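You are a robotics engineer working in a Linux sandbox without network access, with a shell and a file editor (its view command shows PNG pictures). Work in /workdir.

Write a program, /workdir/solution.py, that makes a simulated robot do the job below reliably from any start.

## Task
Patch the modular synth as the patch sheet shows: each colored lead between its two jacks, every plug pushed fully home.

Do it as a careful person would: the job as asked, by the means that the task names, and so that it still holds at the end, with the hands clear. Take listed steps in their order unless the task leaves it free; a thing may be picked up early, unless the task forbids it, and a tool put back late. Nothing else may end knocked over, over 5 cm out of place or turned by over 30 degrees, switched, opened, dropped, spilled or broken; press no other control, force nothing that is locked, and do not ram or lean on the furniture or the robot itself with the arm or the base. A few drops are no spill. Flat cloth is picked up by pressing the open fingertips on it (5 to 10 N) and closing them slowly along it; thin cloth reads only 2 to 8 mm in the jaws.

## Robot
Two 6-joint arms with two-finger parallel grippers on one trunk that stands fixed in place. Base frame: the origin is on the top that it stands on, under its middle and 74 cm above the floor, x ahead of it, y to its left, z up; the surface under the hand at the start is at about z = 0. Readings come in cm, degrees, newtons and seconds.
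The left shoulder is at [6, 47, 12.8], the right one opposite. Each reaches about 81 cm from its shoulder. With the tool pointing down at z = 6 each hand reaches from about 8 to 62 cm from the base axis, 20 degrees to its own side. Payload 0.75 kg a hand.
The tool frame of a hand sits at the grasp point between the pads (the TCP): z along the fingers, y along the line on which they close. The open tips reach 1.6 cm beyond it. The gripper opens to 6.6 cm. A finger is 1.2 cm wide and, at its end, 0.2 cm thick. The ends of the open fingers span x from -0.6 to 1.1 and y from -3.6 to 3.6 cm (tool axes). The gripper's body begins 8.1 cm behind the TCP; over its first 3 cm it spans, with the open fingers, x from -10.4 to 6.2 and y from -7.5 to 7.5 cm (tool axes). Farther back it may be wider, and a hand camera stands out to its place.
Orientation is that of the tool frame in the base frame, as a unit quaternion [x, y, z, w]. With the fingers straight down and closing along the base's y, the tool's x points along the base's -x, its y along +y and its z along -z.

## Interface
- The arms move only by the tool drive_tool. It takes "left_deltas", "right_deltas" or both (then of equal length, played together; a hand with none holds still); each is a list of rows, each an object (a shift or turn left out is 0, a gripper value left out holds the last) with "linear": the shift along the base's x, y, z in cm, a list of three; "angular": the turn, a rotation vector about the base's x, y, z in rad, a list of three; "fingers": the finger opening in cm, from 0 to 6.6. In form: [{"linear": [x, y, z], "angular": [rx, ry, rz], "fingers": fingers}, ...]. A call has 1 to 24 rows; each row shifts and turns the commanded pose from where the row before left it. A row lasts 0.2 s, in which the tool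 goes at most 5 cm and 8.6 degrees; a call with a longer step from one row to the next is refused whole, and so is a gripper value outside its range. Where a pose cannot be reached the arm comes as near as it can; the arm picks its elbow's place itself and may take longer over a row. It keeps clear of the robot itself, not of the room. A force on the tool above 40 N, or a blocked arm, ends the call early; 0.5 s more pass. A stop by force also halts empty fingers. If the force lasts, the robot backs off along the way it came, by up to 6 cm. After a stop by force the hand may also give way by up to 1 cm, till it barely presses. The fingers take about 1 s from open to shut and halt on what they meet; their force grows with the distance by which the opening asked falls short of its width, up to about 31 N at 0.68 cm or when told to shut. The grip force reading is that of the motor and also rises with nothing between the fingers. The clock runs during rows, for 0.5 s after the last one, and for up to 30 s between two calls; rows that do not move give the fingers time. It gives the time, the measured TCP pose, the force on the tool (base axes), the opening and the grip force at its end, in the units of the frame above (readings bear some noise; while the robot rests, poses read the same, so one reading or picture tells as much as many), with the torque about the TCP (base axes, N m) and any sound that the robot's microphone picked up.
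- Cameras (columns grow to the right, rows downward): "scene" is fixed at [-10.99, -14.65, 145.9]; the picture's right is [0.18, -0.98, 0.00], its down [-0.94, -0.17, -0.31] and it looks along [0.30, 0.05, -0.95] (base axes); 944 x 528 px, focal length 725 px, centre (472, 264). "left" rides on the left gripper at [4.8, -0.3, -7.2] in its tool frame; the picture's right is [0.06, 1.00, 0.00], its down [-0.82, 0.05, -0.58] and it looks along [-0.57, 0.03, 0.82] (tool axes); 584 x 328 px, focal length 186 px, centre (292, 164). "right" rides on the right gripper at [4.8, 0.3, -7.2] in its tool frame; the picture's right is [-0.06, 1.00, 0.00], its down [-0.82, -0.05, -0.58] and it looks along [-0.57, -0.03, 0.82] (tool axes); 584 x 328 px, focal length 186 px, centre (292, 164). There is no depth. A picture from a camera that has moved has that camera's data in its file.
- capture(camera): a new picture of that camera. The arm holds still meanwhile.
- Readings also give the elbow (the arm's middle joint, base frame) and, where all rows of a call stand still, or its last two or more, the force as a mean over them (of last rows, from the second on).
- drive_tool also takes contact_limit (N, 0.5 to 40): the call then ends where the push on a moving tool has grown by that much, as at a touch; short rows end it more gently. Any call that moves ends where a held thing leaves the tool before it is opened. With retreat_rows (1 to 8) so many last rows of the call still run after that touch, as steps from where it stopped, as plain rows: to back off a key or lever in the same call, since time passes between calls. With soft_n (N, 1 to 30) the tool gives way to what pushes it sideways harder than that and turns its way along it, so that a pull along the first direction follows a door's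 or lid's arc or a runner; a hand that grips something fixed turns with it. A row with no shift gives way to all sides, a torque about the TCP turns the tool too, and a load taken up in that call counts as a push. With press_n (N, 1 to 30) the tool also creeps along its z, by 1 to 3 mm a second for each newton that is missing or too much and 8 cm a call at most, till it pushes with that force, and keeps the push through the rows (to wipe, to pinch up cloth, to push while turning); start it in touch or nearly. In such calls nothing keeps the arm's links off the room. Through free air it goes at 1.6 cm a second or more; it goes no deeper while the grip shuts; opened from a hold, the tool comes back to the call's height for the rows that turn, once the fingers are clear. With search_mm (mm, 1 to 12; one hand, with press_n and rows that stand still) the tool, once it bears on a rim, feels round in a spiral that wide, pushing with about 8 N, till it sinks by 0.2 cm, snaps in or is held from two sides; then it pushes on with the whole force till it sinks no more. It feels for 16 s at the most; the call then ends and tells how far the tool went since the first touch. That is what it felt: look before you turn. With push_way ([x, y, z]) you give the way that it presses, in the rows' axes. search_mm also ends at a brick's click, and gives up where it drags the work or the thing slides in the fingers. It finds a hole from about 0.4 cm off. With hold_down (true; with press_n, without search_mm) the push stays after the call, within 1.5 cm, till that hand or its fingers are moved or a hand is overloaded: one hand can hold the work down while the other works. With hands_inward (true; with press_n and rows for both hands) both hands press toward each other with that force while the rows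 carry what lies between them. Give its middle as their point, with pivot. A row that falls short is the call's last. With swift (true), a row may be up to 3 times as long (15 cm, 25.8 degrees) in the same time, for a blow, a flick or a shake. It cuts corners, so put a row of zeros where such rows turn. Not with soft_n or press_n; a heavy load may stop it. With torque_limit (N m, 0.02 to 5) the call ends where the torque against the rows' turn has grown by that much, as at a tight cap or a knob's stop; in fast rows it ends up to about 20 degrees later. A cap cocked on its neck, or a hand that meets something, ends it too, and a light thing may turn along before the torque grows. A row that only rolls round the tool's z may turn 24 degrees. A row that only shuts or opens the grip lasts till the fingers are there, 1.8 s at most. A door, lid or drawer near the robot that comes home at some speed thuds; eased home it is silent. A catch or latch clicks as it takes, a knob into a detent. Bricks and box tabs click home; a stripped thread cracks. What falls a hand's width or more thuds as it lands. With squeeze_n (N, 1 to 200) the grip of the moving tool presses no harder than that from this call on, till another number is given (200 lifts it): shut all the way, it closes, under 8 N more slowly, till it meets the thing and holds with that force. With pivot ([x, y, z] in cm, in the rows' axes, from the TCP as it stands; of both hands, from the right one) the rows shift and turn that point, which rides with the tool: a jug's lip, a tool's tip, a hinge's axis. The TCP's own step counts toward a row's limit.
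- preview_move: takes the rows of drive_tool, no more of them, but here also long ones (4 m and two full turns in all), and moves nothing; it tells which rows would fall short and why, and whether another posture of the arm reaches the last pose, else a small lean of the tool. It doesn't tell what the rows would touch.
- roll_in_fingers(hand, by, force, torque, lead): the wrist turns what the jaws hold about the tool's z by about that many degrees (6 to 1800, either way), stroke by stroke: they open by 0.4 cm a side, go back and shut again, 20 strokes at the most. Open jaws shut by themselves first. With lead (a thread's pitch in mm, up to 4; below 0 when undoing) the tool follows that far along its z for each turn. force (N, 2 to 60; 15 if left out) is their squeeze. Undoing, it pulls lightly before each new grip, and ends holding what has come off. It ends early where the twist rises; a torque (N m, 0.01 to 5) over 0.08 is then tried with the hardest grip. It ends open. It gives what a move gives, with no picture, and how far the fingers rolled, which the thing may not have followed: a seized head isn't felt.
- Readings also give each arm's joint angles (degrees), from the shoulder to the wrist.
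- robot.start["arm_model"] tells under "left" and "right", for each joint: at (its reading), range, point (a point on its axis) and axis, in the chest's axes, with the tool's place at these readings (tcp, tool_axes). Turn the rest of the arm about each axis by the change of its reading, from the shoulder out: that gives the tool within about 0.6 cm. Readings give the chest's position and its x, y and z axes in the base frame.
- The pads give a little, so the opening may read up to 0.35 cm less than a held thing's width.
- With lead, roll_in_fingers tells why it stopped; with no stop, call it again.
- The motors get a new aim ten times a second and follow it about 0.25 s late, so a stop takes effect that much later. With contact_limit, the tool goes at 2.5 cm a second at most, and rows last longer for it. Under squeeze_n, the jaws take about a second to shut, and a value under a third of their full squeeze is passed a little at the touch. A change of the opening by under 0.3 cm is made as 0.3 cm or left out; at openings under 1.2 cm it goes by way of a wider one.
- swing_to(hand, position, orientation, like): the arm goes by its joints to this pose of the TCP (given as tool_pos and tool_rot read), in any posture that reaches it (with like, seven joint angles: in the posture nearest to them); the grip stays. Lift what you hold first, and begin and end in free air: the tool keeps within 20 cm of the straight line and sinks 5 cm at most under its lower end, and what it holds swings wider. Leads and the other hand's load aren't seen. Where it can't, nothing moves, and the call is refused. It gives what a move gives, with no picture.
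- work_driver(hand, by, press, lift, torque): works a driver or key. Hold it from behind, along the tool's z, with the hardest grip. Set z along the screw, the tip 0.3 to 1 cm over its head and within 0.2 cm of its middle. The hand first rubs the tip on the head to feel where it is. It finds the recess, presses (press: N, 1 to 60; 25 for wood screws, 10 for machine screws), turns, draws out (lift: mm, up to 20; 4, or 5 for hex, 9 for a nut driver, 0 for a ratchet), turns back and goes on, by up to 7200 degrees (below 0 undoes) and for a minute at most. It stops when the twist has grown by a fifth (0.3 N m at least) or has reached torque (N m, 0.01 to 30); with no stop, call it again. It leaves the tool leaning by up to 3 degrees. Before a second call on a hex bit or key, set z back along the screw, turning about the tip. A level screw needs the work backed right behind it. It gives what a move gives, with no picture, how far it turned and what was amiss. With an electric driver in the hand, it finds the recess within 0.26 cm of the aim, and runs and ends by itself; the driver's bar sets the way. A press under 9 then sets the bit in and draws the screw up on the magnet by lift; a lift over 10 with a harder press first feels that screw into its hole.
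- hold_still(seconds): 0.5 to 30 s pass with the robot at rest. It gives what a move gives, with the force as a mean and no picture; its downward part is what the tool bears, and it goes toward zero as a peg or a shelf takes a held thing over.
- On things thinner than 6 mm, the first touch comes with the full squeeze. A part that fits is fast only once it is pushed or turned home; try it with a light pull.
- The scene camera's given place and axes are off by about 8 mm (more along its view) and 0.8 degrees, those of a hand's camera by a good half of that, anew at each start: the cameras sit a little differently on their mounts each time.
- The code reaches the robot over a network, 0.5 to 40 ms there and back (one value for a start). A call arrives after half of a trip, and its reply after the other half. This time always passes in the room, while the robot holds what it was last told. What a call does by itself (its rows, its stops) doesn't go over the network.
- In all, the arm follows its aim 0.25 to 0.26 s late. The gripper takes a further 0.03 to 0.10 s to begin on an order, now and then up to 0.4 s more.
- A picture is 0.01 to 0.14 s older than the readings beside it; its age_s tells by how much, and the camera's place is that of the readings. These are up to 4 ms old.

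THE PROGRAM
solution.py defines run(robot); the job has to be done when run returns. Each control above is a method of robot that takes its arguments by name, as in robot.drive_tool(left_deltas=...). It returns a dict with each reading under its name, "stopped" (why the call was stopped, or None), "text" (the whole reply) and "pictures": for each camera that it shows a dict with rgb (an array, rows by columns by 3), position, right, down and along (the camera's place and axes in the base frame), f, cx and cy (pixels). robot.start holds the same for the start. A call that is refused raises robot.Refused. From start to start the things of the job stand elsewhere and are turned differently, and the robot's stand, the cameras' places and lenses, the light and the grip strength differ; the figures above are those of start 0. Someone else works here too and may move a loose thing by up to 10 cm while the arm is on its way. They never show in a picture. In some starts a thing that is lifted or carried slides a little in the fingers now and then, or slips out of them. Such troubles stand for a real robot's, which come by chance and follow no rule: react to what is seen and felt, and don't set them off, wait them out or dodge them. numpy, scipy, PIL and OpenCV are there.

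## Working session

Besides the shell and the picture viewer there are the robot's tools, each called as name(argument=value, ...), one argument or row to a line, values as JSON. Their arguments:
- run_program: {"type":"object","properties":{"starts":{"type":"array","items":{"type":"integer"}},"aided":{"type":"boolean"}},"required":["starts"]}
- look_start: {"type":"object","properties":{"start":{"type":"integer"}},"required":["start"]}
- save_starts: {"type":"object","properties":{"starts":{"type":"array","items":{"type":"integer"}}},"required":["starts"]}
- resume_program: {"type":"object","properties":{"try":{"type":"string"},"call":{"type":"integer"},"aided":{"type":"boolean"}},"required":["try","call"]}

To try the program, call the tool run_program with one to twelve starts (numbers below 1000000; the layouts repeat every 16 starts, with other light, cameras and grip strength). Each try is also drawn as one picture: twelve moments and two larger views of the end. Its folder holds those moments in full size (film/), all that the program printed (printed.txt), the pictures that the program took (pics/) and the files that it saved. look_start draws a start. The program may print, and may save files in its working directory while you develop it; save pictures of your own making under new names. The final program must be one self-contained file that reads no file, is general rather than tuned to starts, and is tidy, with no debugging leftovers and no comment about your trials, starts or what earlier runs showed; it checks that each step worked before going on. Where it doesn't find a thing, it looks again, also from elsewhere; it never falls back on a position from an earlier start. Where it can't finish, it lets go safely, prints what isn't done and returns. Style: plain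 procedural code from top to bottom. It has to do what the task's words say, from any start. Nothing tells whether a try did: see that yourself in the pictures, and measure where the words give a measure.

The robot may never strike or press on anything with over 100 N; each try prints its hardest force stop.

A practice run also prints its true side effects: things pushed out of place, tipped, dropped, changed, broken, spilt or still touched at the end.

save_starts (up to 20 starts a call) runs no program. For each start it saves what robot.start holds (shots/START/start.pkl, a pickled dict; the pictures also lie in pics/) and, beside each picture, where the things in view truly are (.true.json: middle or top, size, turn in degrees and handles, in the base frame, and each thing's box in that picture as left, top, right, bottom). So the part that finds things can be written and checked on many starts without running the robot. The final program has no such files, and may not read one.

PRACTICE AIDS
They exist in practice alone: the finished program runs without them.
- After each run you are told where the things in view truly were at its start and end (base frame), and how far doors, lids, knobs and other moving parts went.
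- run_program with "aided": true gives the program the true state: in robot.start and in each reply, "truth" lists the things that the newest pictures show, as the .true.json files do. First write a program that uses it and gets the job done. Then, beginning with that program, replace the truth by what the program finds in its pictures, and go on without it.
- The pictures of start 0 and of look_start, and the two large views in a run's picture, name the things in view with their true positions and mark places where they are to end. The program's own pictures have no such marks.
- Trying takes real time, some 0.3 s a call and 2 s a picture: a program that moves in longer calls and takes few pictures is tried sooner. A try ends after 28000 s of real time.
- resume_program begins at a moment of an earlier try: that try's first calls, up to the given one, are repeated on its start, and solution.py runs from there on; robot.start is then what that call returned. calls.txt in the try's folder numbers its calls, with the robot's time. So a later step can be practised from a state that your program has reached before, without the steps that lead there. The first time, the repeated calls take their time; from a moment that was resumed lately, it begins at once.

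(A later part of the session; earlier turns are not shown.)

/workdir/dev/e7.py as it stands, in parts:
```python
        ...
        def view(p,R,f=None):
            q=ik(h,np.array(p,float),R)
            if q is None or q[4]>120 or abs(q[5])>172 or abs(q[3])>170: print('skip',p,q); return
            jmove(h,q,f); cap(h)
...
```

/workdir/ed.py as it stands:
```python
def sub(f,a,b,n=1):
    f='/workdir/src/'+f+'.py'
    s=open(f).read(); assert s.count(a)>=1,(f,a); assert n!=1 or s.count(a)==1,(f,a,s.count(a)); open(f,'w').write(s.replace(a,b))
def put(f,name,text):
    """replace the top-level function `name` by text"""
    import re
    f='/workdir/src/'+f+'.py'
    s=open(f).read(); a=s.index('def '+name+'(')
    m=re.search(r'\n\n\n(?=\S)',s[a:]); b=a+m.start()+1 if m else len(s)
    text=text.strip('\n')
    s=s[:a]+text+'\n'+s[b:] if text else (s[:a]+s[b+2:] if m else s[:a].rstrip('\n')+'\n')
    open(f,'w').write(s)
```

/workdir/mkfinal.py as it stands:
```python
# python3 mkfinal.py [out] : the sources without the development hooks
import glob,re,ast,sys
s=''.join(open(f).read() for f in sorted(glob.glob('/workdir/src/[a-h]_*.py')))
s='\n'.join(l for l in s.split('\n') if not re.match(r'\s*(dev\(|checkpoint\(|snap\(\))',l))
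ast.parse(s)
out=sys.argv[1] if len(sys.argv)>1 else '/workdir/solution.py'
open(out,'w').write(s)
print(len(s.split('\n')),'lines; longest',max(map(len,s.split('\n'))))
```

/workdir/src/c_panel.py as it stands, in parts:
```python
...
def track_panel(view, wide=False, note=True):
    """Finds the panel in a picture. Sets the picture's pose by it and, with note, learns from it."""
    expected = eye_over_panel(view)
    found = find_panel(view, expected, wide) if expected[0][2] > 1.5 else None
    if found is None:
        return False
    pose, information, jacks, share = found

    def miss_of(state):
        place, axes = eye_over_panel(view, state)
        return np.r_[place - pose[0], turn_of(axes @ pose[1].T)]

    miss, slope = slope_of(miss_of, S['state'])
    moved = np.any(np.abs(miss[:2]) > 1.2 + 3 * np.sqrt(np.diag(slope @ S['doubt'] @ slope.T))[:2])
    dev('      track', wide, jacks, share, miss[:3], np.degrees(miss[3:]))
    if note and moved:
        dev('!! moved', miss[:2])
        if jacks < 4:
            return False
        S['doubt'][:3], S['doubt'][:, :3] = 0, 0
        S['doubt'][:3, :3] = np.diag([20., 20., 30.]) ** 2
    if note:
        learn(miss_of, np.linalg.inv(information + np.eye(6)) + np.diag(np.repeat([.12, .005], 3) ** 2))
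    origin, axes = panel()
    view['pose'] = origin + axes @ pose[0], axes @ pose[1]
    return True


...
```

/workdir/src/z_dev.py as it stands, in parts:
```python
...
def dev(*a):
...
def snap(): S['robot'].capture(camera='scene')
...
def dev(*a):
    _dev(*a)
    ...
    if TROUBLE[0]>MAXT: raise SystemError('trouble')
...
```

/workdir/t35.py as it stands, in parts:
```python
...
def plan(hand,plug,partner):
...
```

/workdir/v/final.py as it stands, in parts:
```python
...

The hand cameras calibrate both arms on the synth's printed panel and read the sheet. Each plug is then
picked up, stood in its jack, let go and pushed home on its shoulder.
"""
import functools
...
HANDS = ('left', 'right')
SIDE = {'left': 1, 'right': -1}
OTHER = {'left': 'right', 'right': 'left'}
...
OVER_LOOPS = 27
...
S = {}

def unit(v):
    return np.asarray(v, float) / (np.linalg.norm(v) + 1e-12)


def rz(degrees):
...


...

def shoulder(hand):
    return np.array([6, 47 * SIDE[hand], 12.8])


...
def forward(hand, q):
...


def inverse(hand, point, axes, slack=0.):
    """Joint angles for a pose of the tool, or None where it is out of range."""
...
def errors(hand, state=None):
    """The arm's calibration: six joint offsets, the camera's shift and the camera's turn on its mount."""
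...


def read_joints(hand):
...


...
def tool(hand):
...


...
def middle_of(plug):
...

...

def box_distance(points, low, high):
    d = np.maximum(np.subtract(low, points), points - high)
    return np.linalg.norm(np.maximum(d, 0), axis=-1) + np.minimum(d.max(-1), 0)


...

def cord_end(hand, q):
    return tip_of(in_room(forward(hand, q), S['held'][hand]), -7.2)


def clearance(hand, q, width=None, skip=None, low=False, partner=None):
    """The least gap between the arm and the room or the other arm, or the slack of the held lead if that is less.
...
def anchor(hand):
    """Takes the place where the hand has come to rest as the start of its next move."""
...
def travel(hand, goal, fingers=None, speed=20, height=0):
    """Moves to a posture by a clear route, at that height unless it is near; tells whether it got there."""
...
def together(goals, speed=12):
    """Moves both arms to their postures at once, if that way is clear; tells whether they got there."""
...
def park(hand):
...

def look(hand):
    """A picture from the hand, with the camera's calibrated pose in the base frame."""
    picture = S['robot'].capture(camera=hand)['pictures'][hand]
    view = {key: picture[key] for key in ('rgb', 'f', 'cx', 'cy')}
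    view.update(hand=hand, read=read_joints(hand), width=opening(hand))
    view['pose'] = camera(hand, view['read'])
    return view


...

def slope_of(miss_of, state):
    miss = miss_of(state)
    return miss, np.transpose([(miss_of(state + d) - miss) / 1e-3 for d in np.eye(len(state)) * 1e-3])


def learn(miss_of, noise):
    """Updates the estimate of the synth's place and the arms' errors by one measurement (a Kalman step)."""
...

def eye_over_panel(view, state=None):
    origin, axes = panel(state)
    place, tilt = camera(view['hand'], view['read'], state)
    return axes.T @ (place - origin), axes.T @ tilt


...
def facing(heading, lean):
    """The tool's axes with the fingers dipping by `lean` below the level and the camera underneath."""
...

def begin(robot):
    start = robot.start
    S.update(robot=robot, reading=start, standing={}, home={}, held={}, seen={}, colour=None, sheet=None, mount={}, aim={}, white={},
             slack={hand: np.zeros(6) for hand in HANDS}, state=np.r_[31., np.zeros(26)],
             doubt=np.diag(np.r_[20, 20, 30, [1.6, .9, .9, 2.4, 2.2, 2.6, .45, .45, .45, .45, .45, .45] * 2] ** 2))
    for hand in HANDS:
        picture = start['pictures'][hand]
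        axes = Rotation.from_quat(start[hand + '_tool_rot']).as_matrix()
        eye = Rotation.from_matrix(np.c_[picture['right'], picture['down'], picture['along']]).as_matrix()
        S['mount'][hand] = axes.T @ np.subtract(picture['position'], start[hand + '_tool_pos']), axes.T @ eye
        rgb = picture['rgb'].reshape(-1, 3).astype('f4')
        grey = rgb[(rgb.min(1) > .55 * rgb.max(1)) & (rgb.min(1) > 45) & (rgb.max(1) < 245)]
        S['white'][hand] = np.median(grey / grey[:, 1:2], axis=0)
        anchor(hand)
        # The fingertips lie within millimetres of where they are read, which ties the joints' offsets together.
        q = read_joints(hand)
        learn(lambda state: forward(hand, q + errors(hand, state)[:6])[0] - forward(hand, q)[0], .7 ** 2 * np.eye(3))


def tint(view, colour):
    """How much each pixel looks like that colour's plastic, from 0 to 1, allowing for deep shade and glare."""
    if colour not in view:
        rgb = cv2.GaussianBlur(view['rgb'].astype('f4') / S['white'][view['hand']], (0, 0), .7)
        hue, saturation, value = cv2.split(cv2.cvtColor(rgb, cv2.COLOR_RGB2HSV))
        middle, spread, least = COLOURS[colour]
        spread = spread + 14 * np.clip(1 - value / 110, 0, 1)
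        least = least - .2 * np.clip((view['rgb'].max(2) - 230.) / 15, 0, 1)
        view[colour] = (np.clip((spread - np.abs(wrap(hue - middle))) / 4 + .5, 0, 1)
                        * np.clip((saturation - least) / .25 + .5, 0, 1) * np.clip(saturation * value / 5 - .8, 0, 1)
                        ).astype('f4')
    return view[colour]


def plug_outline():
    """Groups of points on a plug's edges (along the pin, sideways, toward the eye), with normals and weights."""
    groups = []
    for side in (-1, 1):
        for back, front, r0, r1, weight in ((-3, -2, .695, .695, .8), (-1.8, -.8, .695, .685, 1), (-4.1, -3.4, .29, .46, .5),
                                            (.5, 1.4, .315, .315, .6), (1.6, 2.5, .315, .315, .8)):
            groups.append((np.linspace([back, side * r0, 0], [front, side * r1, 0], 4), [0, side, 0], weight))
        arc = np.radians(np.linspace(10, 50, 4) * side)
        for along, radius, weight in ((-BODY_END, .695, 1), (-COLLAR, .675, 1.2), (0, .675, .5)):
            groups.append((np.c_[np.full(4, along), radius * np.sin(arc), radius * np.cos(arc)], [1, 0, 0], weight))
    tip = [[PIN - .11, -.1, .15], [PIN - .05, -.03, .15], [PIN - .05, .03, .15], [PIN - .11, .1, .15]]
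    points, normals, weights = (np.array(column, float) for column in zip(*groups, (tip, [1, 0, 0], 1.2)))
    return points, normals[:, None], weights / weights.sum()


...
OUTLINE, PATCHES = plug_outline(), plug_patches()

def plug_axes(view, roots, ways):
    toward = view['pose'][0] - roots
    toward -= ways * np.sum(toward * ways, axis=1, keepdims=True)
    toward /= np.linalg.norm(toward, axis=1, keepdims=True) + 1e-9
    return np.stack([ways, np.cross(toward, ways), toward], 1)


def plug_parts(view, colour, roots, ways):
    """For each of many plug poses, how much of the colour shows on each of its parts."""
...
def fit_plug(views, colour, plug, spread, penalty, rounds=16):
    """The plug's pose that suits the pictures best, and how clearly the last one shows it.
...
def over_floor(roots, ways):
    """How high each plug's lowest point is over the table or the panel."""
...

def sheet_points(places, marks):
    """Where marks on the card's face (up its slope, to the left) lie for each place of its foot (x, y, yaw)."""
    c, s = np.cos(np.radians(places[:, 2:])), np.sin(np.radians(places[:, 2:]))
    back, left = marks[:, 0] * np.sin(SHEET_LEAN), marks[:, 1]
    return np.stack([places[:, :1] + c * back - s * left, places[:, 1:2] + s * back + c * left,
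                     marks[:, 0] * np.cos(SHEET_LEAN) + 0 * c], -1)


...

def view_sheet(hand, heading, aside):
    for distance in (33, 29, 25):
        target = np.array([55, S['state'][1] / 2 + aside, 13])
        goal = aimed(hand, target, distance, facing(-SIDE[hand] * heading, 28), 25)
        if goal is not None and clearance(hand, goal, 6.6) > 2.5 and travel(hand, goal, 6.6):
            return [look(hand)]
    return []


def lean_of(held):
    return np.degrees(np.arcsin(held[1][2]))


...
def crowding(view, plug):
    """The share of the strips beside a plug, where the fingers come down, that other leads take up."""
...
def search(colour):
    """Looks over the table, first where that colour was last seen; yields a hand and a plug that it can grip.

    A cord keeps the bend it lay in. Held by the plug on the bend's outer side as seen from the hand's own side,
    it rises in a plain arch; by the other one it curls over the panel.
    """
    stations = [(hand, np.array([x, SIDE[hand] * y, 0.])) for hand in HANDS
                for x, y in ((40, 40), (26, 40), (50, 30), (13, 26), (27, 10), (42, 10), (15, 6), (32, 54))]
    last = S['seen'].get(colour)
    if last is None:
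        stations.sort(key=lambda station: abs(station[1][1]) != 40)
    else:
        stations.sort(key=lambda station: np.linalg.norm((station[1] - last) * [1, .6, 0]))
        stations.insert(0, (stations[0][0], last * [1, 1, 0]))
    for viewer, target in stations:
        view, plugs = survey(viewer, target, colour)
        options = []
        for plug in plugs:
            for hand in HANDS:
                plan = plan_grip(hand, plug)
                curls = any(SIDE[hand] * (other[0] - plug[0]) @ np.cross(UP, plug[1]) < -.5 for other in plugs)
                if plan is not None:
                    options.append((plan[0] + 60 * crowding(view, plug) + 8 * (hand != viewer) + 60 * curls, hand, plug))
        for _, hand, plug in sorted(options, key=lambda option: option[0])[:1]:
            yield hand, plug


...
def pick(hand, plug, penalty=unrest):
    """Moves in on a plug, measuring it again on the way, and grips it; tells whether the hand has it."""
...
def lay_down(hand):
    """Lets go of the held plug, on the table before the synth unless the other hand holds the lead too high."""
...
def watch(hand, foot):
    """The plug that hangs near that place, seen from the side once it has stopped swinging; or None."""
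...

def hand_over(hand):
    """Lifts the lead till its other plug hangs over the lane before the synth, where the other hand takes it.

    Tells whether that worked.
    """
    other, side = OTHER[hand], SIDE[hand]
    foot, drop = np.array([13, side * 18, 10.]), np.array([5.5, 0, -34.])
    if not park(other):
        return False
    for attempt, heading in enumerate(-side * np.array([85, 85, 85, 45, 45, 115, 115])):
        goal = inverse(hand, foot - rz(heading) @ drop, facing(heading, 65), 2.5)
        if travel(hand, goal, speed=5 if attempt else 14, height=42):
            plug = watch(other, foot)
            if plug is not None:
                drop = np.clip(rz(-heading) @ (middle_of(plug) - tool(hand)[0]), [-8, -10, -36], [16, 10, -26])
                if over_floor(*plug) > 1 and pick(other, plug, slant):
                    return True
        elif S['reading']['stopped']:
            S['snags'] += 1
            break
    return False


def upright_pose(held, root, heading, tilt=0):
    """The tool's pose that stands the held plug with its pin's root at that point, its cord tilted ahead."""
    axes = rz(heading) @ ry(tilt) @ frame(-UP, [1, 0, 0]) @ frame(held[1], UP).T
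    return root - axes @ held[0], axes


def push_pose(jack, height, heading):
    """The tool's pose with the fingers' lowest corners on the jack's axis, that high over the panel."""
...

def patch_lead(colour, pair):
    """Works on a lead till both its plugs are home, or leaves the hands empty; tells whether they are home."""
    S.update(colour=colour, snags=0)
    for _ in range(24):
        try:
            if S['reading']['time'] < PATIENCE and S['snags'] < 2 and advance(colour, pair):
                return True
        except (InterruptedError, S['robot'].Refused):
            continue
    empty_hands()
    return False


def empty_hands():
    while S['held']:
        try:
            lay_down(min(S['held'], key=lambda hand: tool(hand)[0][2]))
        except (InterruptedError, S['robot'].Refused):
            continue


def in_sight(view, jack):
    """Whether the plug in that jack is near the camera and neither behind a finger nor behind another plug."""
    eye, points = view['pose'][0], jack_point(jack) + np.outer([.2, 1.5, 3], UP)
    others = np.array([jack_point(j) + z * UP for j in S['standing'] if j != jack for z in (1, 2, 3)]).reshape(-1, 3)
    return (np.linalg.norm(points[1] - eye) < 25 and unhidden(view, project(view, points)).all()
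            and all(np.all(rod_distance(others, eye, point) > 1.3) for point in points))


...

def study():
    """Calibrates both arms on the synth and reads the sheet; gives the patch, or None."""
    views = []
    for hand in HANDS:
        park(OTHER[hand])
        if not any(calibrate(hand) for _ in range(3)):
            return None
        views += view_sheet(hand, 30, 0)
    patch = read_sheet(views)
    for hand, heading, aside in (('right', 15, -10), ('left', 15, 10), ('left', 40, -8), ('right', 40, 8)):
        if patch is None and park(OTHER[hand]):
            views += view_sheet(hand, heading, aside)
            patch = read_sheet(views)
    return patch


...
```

```bash
cd /workdir && cp -r src old/src_033b && cat > t59.py <<'EOF'
from ed import *
put('f_grip','hand_over','''
def hand_over(hand):
    """Lifts the lead till its other plug hangs over the lane before the synth, where the other hand takes it.

    Where nothing hangs there, the cord is first drawn up and aside, off whatever it lies over.
    Tells whether the other hand has the plug.
    """
    other, side = OTHER[hand], SIDE[hand]
    foot, drop, draped = np.array([13, side * 18, 10.]), np.array([5.5, 0, -34.]), False
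    if not park(other):
        return False
    for attempt, heading in enumerate(-side * np.array([85, 85, 85, 45, 45, 115, 115])):
        point = foot - rz(heading) @ drop
        aside = inverse(hand, point + [4, side * 6, 12], facing(heading, 30), 2.5)
        goal = inverse(hand, point, facing(heading, 65), 2.5)
        dev('dangle', hand, heading, drop, draped)
        snagged = draped and not travel(hand, aside, speed=6) and S['reading']['stopped']
        if not snagged and travel(hand, goal, speed=5 if attempt else 14, height=42):
            snap()
            plug = watch(other, foot)
            draped = plug is None
            if not draped:
                drop = np.clip(rz(-heading) @ (middle_of(plug) - tool(hand)[0]), [-8, -10, -36], [16, 10, -26])
                if over_floor(*plug) > 1 and pick(other, plug, slant):
                    return True
        elif S['reading']['stopped']:
            S['snags'] += 1
            break
    return False
''')
EOF
python3 t59.py && python3 mkfinal.py v/final.py && awk 'length>120{print FILENAME": "FNR": "$0}' src/[a-h]_*.py; python3 -m pyflakes v/final.py 2>&1 | head; python3 -m pylint --version 2>&1 | head -1; python3 -m pycodestyle --version 2>&1 | head -1
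```

```text
1565 lines; longest 133
src/c_panel.py: 256:     for y, distance, heading, lean, roll in ((4, 27, 0, 96, 0), (6, 22, 45, 75, 0), (9, 20, 10, 105, 20), (4, 21, 80, 92, 0),
src/c_panel.py: 271:     S.update(robot=robot, reading=start, standing={}, home={}, held={}, seen={}, colour=None, sheet=None, mount={}, aim={}, white={},
src/d_plugs.py: 21:         for back, front, r0, r1, weight in ((-3, -2, .695, .695, .8), (-1.8, -.8, .695, .685, 1), (-4.1, -3.4, .29, .46, .5),
src/d_plugs.py: 188:         scores = plug_parts(view, colour, roots, ways) @ PATCHES[2] - penalty(roots, ways) - (np.abs(ways @ sight) > .85)
src/f_grip.py: 15:     for aside, lean in ((0, 100), (0, 85), (30, 90), (0, 70), (60, 90), (30, 70), (-30, 90), (90, 90), (30, 55), (0, 55)):
src/f_grip.py: 93:             plug = fit_plug(views, wanted, plug, (.15, .03 * np.linalg.norm(plug[0] - view['pose'][0]), .08), unrest, 10)[0]
src/f_grip.py: 122:                     options.append((plan[0] + 60 * crowding(view, plug) + 8 * (hand != viewer) + 60 * curls, hand, plug))
src/f_grip.py: 206:         if goal is not None and clearance(hand, goal, 2.6, low=True) > 1 and travel(hand, goal, speed=12, height=OVER_LOOPS):
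src/g_patch.py: 204:     """Takes the held plug to a jack, following the synth if that is moved, and stands it there; tells if that worked."""
python3.13: No module named pyflakes
python3.13: No module named pylint
python3.13: No module named pycodestyle
```

```bash
cd /workdir && cat > t60.py <<'EOF'
from ed import *
import re
def cut(f,name):
    s=open('/workdir/src/'+f+'.py').read(); a=s.index('def '+name+'(')
    m=re.search(r'\n\n\n(?=\S)',s[a:]); b=a+m.start()+1 if m else len(s)
    put(f,name,''); return s[a:b]
# header
sub('a_model','''The hand cameras calibrate both arms on the synth's printed panel and read the sheet. Each plug is then
picked up, stood in its jack, let go and pushed home on its shoulder.
''','''The hand cameras calibrate both arms on the synth's printed panel and read the sheet. Lead by lead, one hand
lifts a plug, the other takes the plug that hangs from it, and each plug is stood in its jack, let go and pushed
home on its shoulder. At the end all plugs are looked over, and those that are not home are dealt with again.
''')
sub('a_model','''S = {}


def unit''','''# What the program knows: the last readings, the estimates, and which plugs are held, standing in jacks or home.
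S = {}


# Geometry and the arms' model

def unit''')
facing=cut('c_panel','facing')
sub('a_model','def shoulder(hand):',facing+'\n\ndef shoulder(hand):')
sub('b_motion','def box_distance','# Clearances and motion\n\ndef box_distance')
sub('c_panel','def look(hand):','# Seeing the panel, and calibration\n\ndef look(hand):')
sub('d_plugs','def tint(','# Seeing plugs\n\ndef tint(')
sub('e_sheet','def sheet_points(','# Reading the patch sheet\n\ndef sheet_points(')
sub('f_grip','def lean_of(','# Finding and gripping plugs\n\ndef lean_of(')
sub('g_patch','def upright_pose(','# Putting plugs into jacks\n\ndef upright_pose(')
sub('h_run','def in_sight(','# The job as a whole\n\ndef in_sight(')
cut('c_panel','begin')
sub('h_run','def study():','''def begin(robot):
    """Sets up what the program knows from the first readings and pictures."""
    start = robot.start
    S.update(robot=robot, reading=start, colour=None, sheet=None, standing={}, home={}, held={}, seen={},
             mount={}, aim={}, white={}, slack={hand: np.zeros(6) for hand in HANDS})
    # The estimate holds the synth's x, y and yaw, which are all but unknown, and then each arm's errors.
    S['state'] = np.r_[31., np.zeros(26)]
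    S['doubt'] = np.diag(np.r_[20, 20, 30, ([1.6, .9, .9, 2.4, 2.2, 2.6] + [.45] * 6) * 2] ** 2)
    for hand in HANDS:
        picture = start['pictures'][hand]
        axes = Rotation.from_quat(start[hand + '_tool_rot']).as_matrix()
        eye = Rotation.from_matrix(np.c_[picture['right'], picture['down'], picture['along']]).as_matrix()
        S['mount'][hand] = axes.T @ np.subtract(picture['position'], start[hand + '_tool_pos']), axes.T @ eye
        rgb = picture['rgb'].reshape(-1, 3).astype('f4')
        grey = rgb[(rgb.min(1) > .55 * rgb.max(1)) & (rgb.min(1) > 45) & (rgb.max(1) < 245)]
        S['white'][hand] = np.median(grey / grey[:, 1:2], axis=0)
        anchor(hand)
        # The fingertips lie within millimetres of where they are read, which ties the joints' offsets together.
        q = read_joints(hand)
        learn(lambda state: forward(hand, q + errors(hand, state)[:6])[0] - forward(hand, q)[0], .7 ** 2 * np.eye(3))


def study():''')
sub('c_panel','''    for y, distance, heading, lean, roll in ((4, 27, 0, 96, 0), (6, 22, 45, 75, 0), (9, 20, 10, 105, 20), (4, 21, 80, 92, 0),
                                             (7, 19, 15, 70, -22), (-3, 20, 30, 58, 15), (8, 17, 5, 55, 0),
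                                             (2, 26, 50, 85, 0)):
''','''    stations = ((4, 27, 0, 96, 0), (6, 22, 45, 75, 0), (9, 20, 10, 105, 20), (4, 21, 80, 92, 0),
                (7, 19, 15, 70, -22), (-3, 20, 30, 58, 15), (8, 17, 5, 55, 0), (2, 26, 50, 85, 0))
    for y, distance, heading, lean, roll in stations:
''')
sub('c_panel','pose, information, jacks, share = found','pose, information, jacks, _ = found')
sub('c_panel',"dev('      track', wide, jacks, share,","dev('      track', wide, jacks, found[3],")
sub('c_panel','''def slope_of(miss_of, state):
''','''def slope_of(miss_of, state):
    """A function's value at that state, and its derivatives."""
''')
sub('c_panel','''def eye_over_panel(view, state=None):
''','''def eye_over_panel(view, state=None):
    """The camera's pose in the panel frame, as the estimate has it."""
''')
sub('d_plugs','''    groups = []
    for side in (-1, 1):
        for back, front, r0, r1, weight in ((-3, -2, .695, .695, .8), (-1.8, -.8, .695, .685, 1), (-4.1, -3.4, .29, .46, .5),
                                            (.5, 1.4, .315, .315, .6), (1.6, 2.5, .315, .315, .8)):
''','''    groups = []
    flanks = ((-3, -2, .695, .695, .8), (-1.8, -.8, .695, .685, 1), (-4.1, -3.4, .29, .46, .5),
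              (.5, 1.4, .315, .315, .6), (1.6, 2.5, .315, .315, .8))
    for side in (-1, 1):
        for back, front, r0, r1, weight in flanks:
''')
sub('d_plugs','''def plug_axes(view, roots, ways):
''','''def plug_axes(view, roots, ways):
    """For each of many plug poses, the ways along the pin, sideways and toward the eye."""
''')
sub('d_plugs','''        scores = plug_parts(view, colour, roots, ways) @ PATCHES[2] - penalty(roots, ways) - (np.abs(ways @ sight) > .85)
''','''        end_on = np.abs(ways @ sight) > .85
        scores = plug_parts(view, colour, roots, ways) @ PATCHES[2] - penalty(roots, ways) - end_on
''')
sub('f_grip','''    for aside, lean in ((0, 100), (0, 85), (30, 90), (0, 70), (60, 90), (30, 70), (-30, 90), (90, 90), (30, 55), (0, 55)):
''','''    ways = (0, 100), (0, 85), (30, 90), (0, 70), (60, 90), (30, 70), (-30, 90), (90, 90), (30, 55), (0, 55)
    for aside, lean in ways:
''')
sub('f_grip','''            plug = fit_plug(views, wanted, plug, (.15, .03 * np.linalg.norm(plug[0] - view['pose'][0]), .08), unrest, 10)[0]
''','''            distance = np.linalg.norm(plug[0] - view['pose'][0])
            plug = fit_plug(views, wanted, plug, (.15, .03 * distance, .08), unrest, 10)[0]
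''')
sub('f_grip','''                    options.append((plan[0] + 60 * crowding(view, plug) + 8 * (hand != viewer) + 60 * curls, hand, plug))
''','''                    cost = plan[0] + 60 * crowding(view, plug) + 8 * (hand != viewer) + 60 * curls
                    options.append((cost, hand, plug))
''')
sub('f_grip','''        for _, hand, plug in sorted(options, key=lambda option: option[0])[:1]:
            yield hand, plug
''','''        if options:
            yield min(options, key=lambda option: option[0])[1:]
''')
sub('f_grip','''        if goal is not None and clearance(hand, goal, 2.6, low=True) > 1 and travel(hand, goal, speed=12, height=OVER_LOOPS):
''','''        clear = goal is not None and clearance(hand, goal, 2.6, low=True) > 1
        if clear and travel(hand, goal, speed=12, height=OVER_LOOPS):
''')
sub('g_patch','''"""Takes the held plug to a jack, following the synth if that is moved, and stands it there; tells if that worked."""''',
 '''"""Takes the held plug to a jack, wherever the synth is by then, and stands it there; tells if that worked."""''')
sub('g_patch','''def empty_hands():
    while S['held']:
        try:
            lay_down(min(S['held'], key=lambda hand: tool(hand)[0][2]))
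        except (InterruptedError, S['robot'].Refused):
            continue
''','')
sub('g_patch','''def patch_lead(''','''def empty_hands():
    """Lays down what the hands hold, the lower one first."""
    for _ in range(4):
        try:
            if S['held']:
                lay_down(min(S['held'], key=lambda hand: tool(hand)[0][2]))
        except (InterruptedError, S['robot'].Refused):
            continue


def patch_lead(''')
sub('e_sheet','''def view_sheet(hand, heading, aside):
''','''def view_sheet(hand, heading, aside):
    """Looks over the synth toward the sheet; gives a list with that picture, or an empty one."""
''')
sub('b_motion','''def cord_end(hand, q):
''','''def cord_end(hand, q):
    """Where the cord leaves the held plug."""
''')
sub('f_grip','''def lean_of(held):
''','''def lean_of(held):
    """The angle by which the held plug's pin points out beyond the fingers."""
''')
EOF
python3 t60.py && python3 - <<'EOF'
import glob,re
for f in sorted(glob.glob('/workdir/src/[a-h]_*.py')):
    s=open(f).read().rstrip('\n')+'\n'
    open(f,'w').write(s)
EOF
python3 mkfinal.py v/final.py && python3 - <<'EOF'
import ast,re
s=open('/workdir/v/final.py').read()
t=ast.parse(s)
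# unused top-level names, unused locals, blank-line runs
names={n.id for n in ast.walk(t) if isinstance(n,ast.Name) and isinstance(n.ctx,ast.Load)}
for n in t.body:
    if isinstance(n,ast.FunctionDef):
        if n.name not in names: print('unused def',n.name)
        st={m.id for m in ast.walk(n) if isinstance(m,ast.Name) and isinstance(m.ctx,ast.Store)}|{a.arg for m in ast.walk(n) if isinstance(m,ast.arguments) for a in m.args}
        ld={m.id for m in ast.walk(n) if isinstance(m,ast.Name) and isinstance(m.ctx,ast.Load)}
        if st-ld-{'_'}: print(n.name,st-ld-{'_'})
    if isinstance(n,ast.Assign):
        for m in ast.walk(n):
            if isinstance(m,ast.Name) and isinstance(m.ctx,ast.Store) and m.id not in names: print('unused',m.id)
import builtins
defined={n.name for n in ast.walk(t) if isinstance(n,ast.FunctionDef)}|{m.id for m in ast.walk(t) if isinstance(m,ast.Name) and isinstance(m.ctx,ast.Store)}|{a.arg for m in ast.walk(t) if isinstance(m,ast.arguments) for a in m.args+([m.kwarg] if m.kwarg else [])}|set(dir(builtins))|{'np','cv2','Rotation','functools','itertools'}
print('undefined',names-defined)
print('4 newlines',len(re.findall(r'\n\n\n\n',s)), 'defs w/o 2 blanks',re.findall(r'[^\n]\n\n?def (\w+)',s))
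print([w for w in ('dev','truth','open(','pickle','snap','checkpoint') if re.search(r'\b'+re.escape(w),s)])
EOF
```

```text
1600 lines; longest 120
slant {'roots'}
unused def run
undefined set()
4 newlines 0 defs w/o 2 blanks ['unit', 'box_distance', 'look', 'tint', 'sheet_points', 'lean_of', 'upright_pose', 'in_sight']
[]
```

```bash
cd /workdir && python3 mkfinal.py && cp solution.py old/final_1.py
```

```text
1600 lines; longest 120
```

run_program(
  starts=[100,101,102,103,104,105,106,107],
  aided=false,
)

```text
start 100: the program ran to its end; ended at 1006 s after 772 calls; force stops 0; side effects: none; picture: runs/034_start100/film.png
truly, at the start (base frame, cm): yellow patch lead middle [40.2, 35.9, 0.6]; yellow plug middle [38.0, 48.7, 0.7], turned 180.0 degrees; yellow plug middle [42.4, 48.8, 0.7], turned 176.0 degrees; green patch lead middle [36.7, -37.8, 1.1]; green plug middle [25.6, -44.4, 0.7], turned -66.0 degrees; green plug middle [24.0, -40.7, 0.7], turned -67.0 degrees; red patch lead middle [36.4, -35.6, 1.1]; red plug middle [23.4, -35.4, 0.7], turned -100.0 degrees; red plug middle [24.1, -31.4, 0.7], turned -100.0 degrees; blue patch lead middle [26.8, 36.7, 0.6]; blue plug middle [25.4, 49.6, 0.7], turned 177.0 degrees; blue plug middle [29.8, 49.4, 0.7], turned 173.0 degrees; orange patch lead middle [49.0, 33.9, 0.6]; orange plug middle [47.5, 46.8, 0.7], turned 177.0 degrees; orange plug middle [51.8, 46.6, 0.7], turned 173.0 degrees; modular synth middle [30.3, 6.1, 3.8], turned -94.0 degrees
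truly, at the end (base frame, cm): yellow patch lead middle [36.0, 16.0, 15.0]; yellow plug middle [29.7, 14.9, 6.3], turned -42.0 degrees; yellow plug middle [29.9, 18.4, 6.3], turned -64.0 degrees; green patch lead middle [28.5, 10.2, 13.8]; green plug middle [24.1, -0.5, 6.3], turned -177.0 degrees; green plug middle [25.4, 20.5, 6.3], turned -156.0 degrees; red patch lead middle [35.8, 8.9, 13.8]; red plug middle [29.2, 7.9, 6.3], turned -18.0 degrees; red plug middle [29.4, 11.4, 6.3], turned -93.0 degrees; blue patch lead middle [34.7, -2.1, 14.6]; blue plug middle [28.3, -6.0, 6.3], turned -60.0 degrees; blue plug middle [29.0, 4.5, 6.3], turned -68.0 degrees; orange patch lead middle [31.3, -7.1, 15.4]; orange plug middle [23.6, -7.5, 6.3], turned -53.0 degrees; orange plug middle [28.7, -0.8, 6.3], turned -75.0 degrees

start 101: the program ran to its end; ended at 991 s after 761 calls; force stops 0; side effects: none; picture: runs/034_start101/film.png
truly, at the start (base frame, cm): yellow patch lead middle [40.1, 25.9, 0.6]; yellow plug middle [38.0, 38.7, 0.7], turned 180.0 degrees; yellow plug middle [42.2, 38.8, 0.7], turned 176.0 degrees; green patch lead middle [36.8, -49.3, 0.6]; green plug middle [24.3, -53.1, 0.7], turned -82.0 degrees; green plug middle [23.7, -49.0, 0.7], turned -86.0 degrees; red patch lead middle [36.3, -42.0, 0.5]; red plug middle [23.3, -40.4, 0.7], turned -108.0 degrees; red plug middle [24.6, -36.2, 0.7], turned -112.0 degrees; blue patch lead middle [30.9, 27.6, 0.6]; blue plug middle [24.6, 39.0, 0.7], turned -160.0 degrees; blue plug middle [28.7, 40.5, 0.7], turned -165.0 degrees; orange patch lead middle [47.3, 24.7, 0.6]; orange plug middle [47.6, 37.7, 0.7], turned 169.0 degrees; orange plug middle [51.8, 37.0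, 0.7], turned 165.0 degrees; modular synth middle [30.2, -6.3, 3.8], turned -106.0 degrees
truly, at the end (base frame, cm): yellow patch lead middle [37.5, 1.2, 14.8]; yellow plug middle [31.6, 2.4, 6.3], turned -77.0 degrees; yellow plug middle [32.5, 5.8, 6.3], turned -70.0 degrees; green patch lead middle [30.5, -2.3, 14.5]; green plug middle [22.7, -11.4, 6.3], turned -16.0 degrees; green plug middle [28.6, 8.7, 6.3], turned -79.0 degrees; red patch lead middle [36.0, -3.7, 15.1]; red plug middle [29.6, -4.3, 6.3], turned -55.0 degrees; red plug middle [30.6, -1.0, 6.3], turned -60.0 degrees; blue patch lead middle [32.8, -15.1, 14.7]; blue plug middle [25.6, -17.7, 6.3], turned -52.0 degrees; blue plug middle [28.6, -7.7, 6.3], turned -86.0 degrees; orange patch lead middle [27.7, -19.7, 15.8]; orange plug middle [20.7, -18.1, 6.3], turned -82.0 degrees; orange plug middle [27.1, -12.7, 6.3], turned -91.0 degrees

start 102: the program ran to its end; ended at 1015 s after 772 calls; force stops 0; side effects: none; picture: runs/034_start102/film.png
truly, at the start (base frame, cm): yellow patch lead middle [40.2, 25.9, 0.6]; yellow plug middle [38.0, 38.7, 0.7], turned 180.0 degrees; yellow plug middle [42.4, 38.8, 0.7], turned 175.0 degrees; green patch lead middle [36.0, -53.8, 0.6]; green plug middle [23.0, -52.7, 0.7], turned -104.0 degrees; green plug middle [24.0, -48.5, 0.7], turned -108.0 degrees; red patch lead middle [37.6, -39.0, 0.6]; red plug middle [25.0, -42.4, 0.7], turned -85.0 degrees; red plug middle [24.6, -38.1, 0.7], turned -89.0 degrees; blue patch lead middle [19.9, 28.6, 0.6]; blue plug middle [21.0, 41.6, 0.7], turned 166.0 degrees; blue plug middle [25.2, 40.6, 0.7], turned 161.0 degrees; orange patch lead middle [50.6, 27.1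, 0.6]; orange plug middle [46.1, 39.4, 0.7], turned -169.0 degrees; orange plug middle [50.4, 40.2, 0.7], turned -174.0 degrees; modular synth middle [31.7, -11.6, 3.8], turned -101.0 degrees
truly, at the end (base frame, cm): yellow patch lead middle [38.3, -3.1, 15.1]; yellow plug middle [32.2, -2.8, 6.3], turned -67.0 degrees; yellow plug middle [32.9, 0.6, 6.3], turned -66.0 degrees; green patch lead middle [31.6, -7.8, 14.6]; green plug middle [24.6, -17.4, 6.3], turned -14.0 degrees; green plug middle [28.7, 3.2, 6.3], turned -80.0 degrees; red patch lead middle [37.2, -8.8, 15.2]; red plug middle [30.8, -9.7, 6.3], turned -49.0 degrees; red plug middle [31.5, -6.2, 6.3], turned -57.0 degrees; blue patch lead middle [34.8, -20.1, 15.2]; blue plug middle [28.1, -23.4, 6.3], turned -55.0 degrees; blue plug middle [30.1, -13.1, 6.3], turned -79.0 degrees; orange patch lead middle [30.4, -25.0, 16.1]; orange plug middle [23.2, -24.2, 6.3], turned -55.0 degrees; orange plug middle [29.1, -18.3, 6.3], turned -100.0 degrees; modular synth middle [31.7, -11.6, 3.8], turned -101.0 degrees

start 103: the program ran to its end; ended at 1059 s after 809 calls; force stops 0; side effects: none; picture: runs/034_start103/film.png
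truly, at the start (base frame, cm): yellow patch lead middle [40.2, 35.9, 0.6]; yellow plug middle [38.0, 48.7, 0.7], turned 180.0 degrees; yellow plug middle [42.4, 48.8, 0.7], turned 176.0 degrees; green patch lead middle [33.0, -39.1, 0.6]; green plug middle [20.8, -43.6, 0.7], turned -79.0 degrees; green plug middle [20.0, -39.4, 0.7], turned -83.0 degrees; red patch lead middle [35.5, -28.3, 0.6]; red plug middle [22.5, -29.4, 0.7], turned -95.0 degrees; red plug middle [22.9, -25.1, 0.7], turned -99.0 degrees; blue patch lead middle [27.2, 38.2, 0.6]; blue plug middle [26.4, 51.2, 0.7], turned 174.0 degrees; blue plug middle [30.7, 50.8, 0.7], turned 170.0 degrees; orange patch lead middle [47.8, 33.8, 0.6]; orange plug middle [46.4, 46.7, 0.7], turned 176.0 degrees; orange plug middle [50.8, 46.5, 0.7], turned 172.0 degrees; modular synth middle [29.6, 1.5, 3.8], turned -81.0 degrees
truly, at the end (base frame, cm): yellow patch lead middle [29.8, 5.9, 13.9]; yellow plug middle [27.0, 9.9, 6.3], turned -58.0 degrees; yellow plug middle [26.5, 13.4, 6.3], turned -49.0 degrees; green patch lead middle [27.4, 5.0, 15.8]; green plug middle [25.0, -6.4, 6.3], turned 1.0 degrees; green plug middle [21.6, 14.4, 6.3], turned -41.0 degrees; red patch lead middle [34.0, 6.8, 14.3]; red plug middle [28.1, 3.0, 6.3], turned -30.0 degrees; red plug middle [27.6, 6.5, 6.3], turned -35.0 degrees; blue patch lead middle [35.9, -4.8, 13.9]; blue plug middle [30.4, -10.8, 6.3], turned -28.0 degrees; blue plug middle [28.7, -0.4, 6.3], turned -59.0 degrees; orange patch lead middle [32.0, -6.0, 13.4]; orange plug middle [26.1, -13.3, 6.3], turned -22.0 degrees; orange plug middle [29.5, -5.6, 6.3], turned -15.0 degrees

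start 104: the program ran to its end; ended at 985 s after 756 calls; force stops 0; side effects: none; picture: runs/034_start104/film.png
truly, at the start (base frame, cm): yellow patch lead middle [40.2, 25.9, 0.6]; yellow plug middle [38.0, 38.7, 0.7], turned 180.0 degrees; yellow plug middle [42.4, 38.8, 0.7], turned 176.0 degrees; green patch lead middle [37.0, -50.0, 0.6]; green plug middle [24.4, -53.3, 0.7], turned -85.0 degrees; green plug middle [24.0, -49.1, 0.7], turned -88.0 degrees; red patch lead middle [37.4, -43.1, 0.5]; red plug middle [24.4, -42.0, 0.7], turned -105.0 degrees; red plug middle [25.5, -37.8, 0.7], turned -109.0 degrees; blue patch lead middle [32.3, 26.7, 0.6]; blue plug middle [27.1, 38.7, 0.7], turned -166.0 degrees; blue plug middle [31.4, 39.8, 0.7], turned -171.0 degrees; orange patch lead middle [55.1, 30.4, 0.6]; orange plug middle [46.6, 40.3, 0.7], turned -149.0 degrees; orange plug middle [50.4, 42.6, 0.7], turned -154.0 degrees; modular synth middle [30.5, -6.4, 3.8], turned -105.0 degrees
truly, at the end (base frame, cm): yellow patch lead middle [37.6, 1.4, 14.9]; yellow plug middle [31.6, 2.4, 6.3], turned -75.0 degrees; yellow plug middle [32.5, 5.8, 6.3], turned -68.0 degrees; green patch lead middle [30.6, -2.4, 14.8]; green plug middle [23.1, -11.7, 6.3], turned -19.0 degrees; green plug middle [28.5, 8.6, 6.3], turned -76.0 degrees; red patch lead middle [36.2, -3.8, 15.1]; red plug middle [29.8, -4.4, 6.3], turned -54.0 degrees; red plug middle [30.7, -1.0, 6.3], turned -62.0 degrees; blue patch lead middle [33.3, -15.0, 14.7]; blue plug middle [26.2, -17.9, 6.3], turned -51.0 degrees; blue plug middle [28.9, -7.8, 6.3], turned -82.0 degrees; orange patch lead middle [29.0, -19.5, 15.5]; orange plug middle [21.3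, -18.4, 6.3], turned -54.0 degrees; orange plug middle [27.5, -12.8, 6.3], turned -94.0 degrees
truly, parts that move: yellow mailer tuck flap turns from 90 (shut) to 0 (open) degrees: -0 at the start, -0 to -0 on the way, -0 at the end

start 105: the program ran to its end; ended at 994 s after 763 calls; force stops 0; side effects: none; picture: runs/034_start105/film.png
truly, at the start (base frame, cm): yellow patch lead middle [40.2, 35.9, 0.6]; yellow plug middle [38.0, 48.7, 0.7], turned 180.0 degrees; yellow plug middle [42.4, 48.8, 0.7], turned 176.0 degrees; green patch lead middle [34.5, -42.1, 0.6]; green plug middle [21.5, -43.1, 0.7], turned -95.0 degrees; green plug middle [21.8, -38.8, 0.7], turned -99.0 degrees; red patch lead middle [35.7, -31.1, 0.6]; red plug middle [22.8, -33.1, 0.7], turned -91.0 degrees; red plug middle [22.8, -28.7, 0.7], turned -95.0 degrees; blue patch lead middle [25.5, 36.0, 0.6]; blue plug middle [24.0, 49.0, 0.7], turned 177.0 degrees; blue plug middle [28.3, 48.8, 0.7], turned 173.0 degrees; orange patch lead middle [48.1, 38.2, 0.6]; orange plug middle [46.3, 51.1, 0.7], turned 178.0 degrees; orange plug middle [50.7, 51.0, 0.7], turned 174.0 degrees; modular synth middle [30.0, -0.4, 3.8], turned -89.0 degrees
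truly, at the end (base frame, cm): yellow patch lead middle [34.7, 8.6, 14.7]; yellow plug middle [28.7, 8.4, 6.3], turned -65.0 degrees; yellow plug middle [28.6, 11.9, 6.3], turned -54.0 degrees; green patch lead middle [28.9, 3.5, 15.1]; green plug middle [24.4, -7.5, 6.3], turned -8.0 degrees; green plug middle [24.0, 13.5, 6.3], turned -60.0 degrees; red patch lead middle [34.8, 3.6, 15.2]; red plug middle [28.8, 1.4, 6.3], turned -43.0 degrees; red plug middle [28.7, 4.9, 6.3], turned -46.0 degrees; blue patch lead middle [35.0, -8.3, 15.0]; blue plug middle [29.1, -12.6, 6.3], turned -50.0 degrees; blue plug middle [28.9, -2.1, 6.3], turned -66.0 degrees; orange patch lead middle [31.8, -13.7, 15.9]; orange plug middle [24.5, -14.5, 6.3], turned -49.0 degrees; orange plug middle [29.0, -7.4, 6.3], turned -71.0 degrees
truly, parts that move: yellow mailer tuck flap turns from 90 (shut) to 0 (open) degrees: -0 at the start, -0 to -0 on the way, -0 at the end

start 106: the program ran to its end; ended at 1135 s after 883 calls; force stops 0; side effects: none; picture: runs/034_start106/film.png
truly, at the start (base frame, cm): yellow patch lead middle [40.2, 35.9, 0.6]; yellow plug middle [38.0, 48.7, 0.7], turned 180.0 degrees; yellow plug middle [42.4, 48.8, 0.7], turned 176.0 degrees; green patch lead middle [35.6, -39.9, 0.6]; green plug middle [23.1, -43.7, 0.7], turned -83.0 degrees; green plug middle [22.5, -39.6, 0.7], turned -86.0 degrees; red patch lead middle [36.4, -33.2, 0.6]; red plug middle [23.4, -34.3, 0.7], turned -95.0 degrees; red plug middle [23.7, -30.1, 0.7], turned -98.0 degrees; blue patch lead middle [30.3, 39.6, 0.6]; blue plug middle [26.9, 52.2, 0.7], turned -175.0 degrees; blue plug middle [31.3, 52.6, 0.7], turned -179.0 degrees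; orange patch lead middle [50.6, 38.7, 0.6]; orange plug middle [47.6, 51.4, 0.7], turned -176.0 degrees; orange plug middle [52.0, 51.7, 0.7], turned 179.0 degrees; modular synth middle [30.3, 0.7, 3.8], turned -103.0 degrees
truly, at the end (base frame, cm): yellow patch lead middle [37.2, 8.8, 14.9]; yellow plug middle [31.1, 9.5, 6.3], turned -65.0 degrees; yellow plug middle [31.9, 12.9, 6.3], turned -69.0 degrees; green patch lead middle [30.1, 4.8, 15.1]; green plug middle [23.1, -4.8, 6.3], turned -16.0 degrees; green plug middle [27.8, 15.6, 6.3], turned -74.0 degrees; red patch lead middle [35.9, 3.3, 15.2]; red plug middle [29.6, 2.7, 6.3], turned -58.0 degrees; red plug middle [30.4, 6.1, 6.3], turned -56.0 degrees; blue patch lead middle [32.7, -9.2, 10.2]; blue plug middle [26.4, -11.0, 6.3], turned -40.0 degrees; blue plug middle [28.8, -0.8, 6.3], turned -138.0 degrees; orange patch lead middle [29.2, -13.1, 14.5]; orange plug middle [21.5, -11.6, 6.3], turned -72.0 degrees; orange plug middle [27.6, -5.9, 6.3], turned -85.0 degrees

start 107: the program ran to its end; ended at 1027 s after 805 calls; force stops 0; side effects: none; picture: runs/034_start107/film.png
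truly, at the start (base frame, cm): yellow patch lead middle [40.2, 25.9, 0.6]; yellow plug middle [38.0, 38.7, 0.7], turned 180.0 degrees; yellow plug middle [42.4, 38.8, 0.7], turned 175.0 degrees; green patch lead middle [37.8, -50.6, 0.6]; green plug middle [24.9, -53.1, 0.7], turned -88.0 degrees; green plug middle [24.8, -48.8, 0.7], turned -93.0 degrees; red patch lead middle [36.1, -36.2, 0.6]; red plug middle [23.7, -40.1, 0.7], turned -82.0 degrees; red plug middle [23.0, -35.8, 0.7], turned -87.0 degrees; blue patch lead middle [19.5, 28.3, 0.6]; blue plug middle [19.2, 41.4, 0.7], turned 172.0 degrees; blue plug middle [23.5, 40.8, 0.7], turned 168.0 degrees; orange patch lead middle [49.9, 25.0, 0.6]; orange plug middle [45.5, 37.3, 0.7], turned -170.0 degrees; orange plug middle [49.8, 38.1, 0.7], turned -174.0 degrees; modular synth middle [31.4, -5.5, 3.8], turned -90.0 degrees
truly, at the end (base frame, cm): yellow patch lead middle [36.4, 4.1, 14.7]; yellow plug middle [30.2, 3.2, 6.3], turned -53.0 degrees; yellow plug middle [30.2, 6.7, 6.3], turned -63.0 degrees; green patch lead middle [30.6, -1.8, 14.7]; green plug middle [25.6, -12.5, 6.3], turned -16.0 degrees; green plug middle [25.6, 8.5, 6.3], turned -61.0 degrees; red patch lead middle [36.4, -1.4, 14.9]; red plug middle [30.2, -3.8, 6.3], turned -41.0 degrees; red plug middle [30.2, -0.3, 6.3], turned -39.0 degrees; blue patch lead middle [36.1, -13.3, 15.3]; blue plug middle [30.2, -17.8, 6.3], turned -51.0 degrees; blue plug middle [30.2, -7.3, 6.3], turned -65.0 degrees; orange patch lead middle [32.7, -18.9, 16.2]; orange plug middle [25.6, -19.5, 6.3], turned -50.0 degrees; orange plug middle [30.2, -12.5, 6.3], turned -80.0 degrees
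```

```bash
cd /workdir && cmp solution.py old/final_1.py && for d in runs/034_*; do echo "$d: $(wc -c < $d/printed.txt) bytes printed"; cat $d/printed.txt; done; ls runs/034_start106 runs/034_start106/film; head -5 runs/034_start106/calls.txt; grep -ci "left the tool\|stopped" runs/034_*/calls.txt
```

```text
runs/034_start100: 0 bytes printed
runs/034_start101: 0 bytes printed
runs/034_start102: 0 bytes printed
runs/034_start103: 0 bytes printed
runs/034_start104: 0 bytes printed
runs/034_start105: 0 bytes printed
runs/034_start106: 0 bytes printed
runs/034_start107: 0 bytes printed
runs/034_start106:
calls.txt
film
film.png
pics
printed.txt
solution.py

runs/034_start106/film:
00_0s.png
01_39s.png
02_94s.png
03_145s.png
04_209s.png
05_289s.png
06_357s.png
07_496s.png
08_684s.png
09_843s.png
10_988s.png
11_1135s.png
1 3.9 s drive_tool
2 5.7 s drive_tool
3 5.7 s capture
4 8.7 s drive_tool
5 8.7 s capture
runs/034_start100/calls.txt:0
runs/034_start101/calls.txt:0
runs/034_start102/calls.txt:0
runs/034_start103/calls.txt:0
runs/034_start104/calls.txt:0
runs/034_start105/calls.txt:0
runs/034_start106/calls.txt:0
runs/034_start107/calls.txt:0
```

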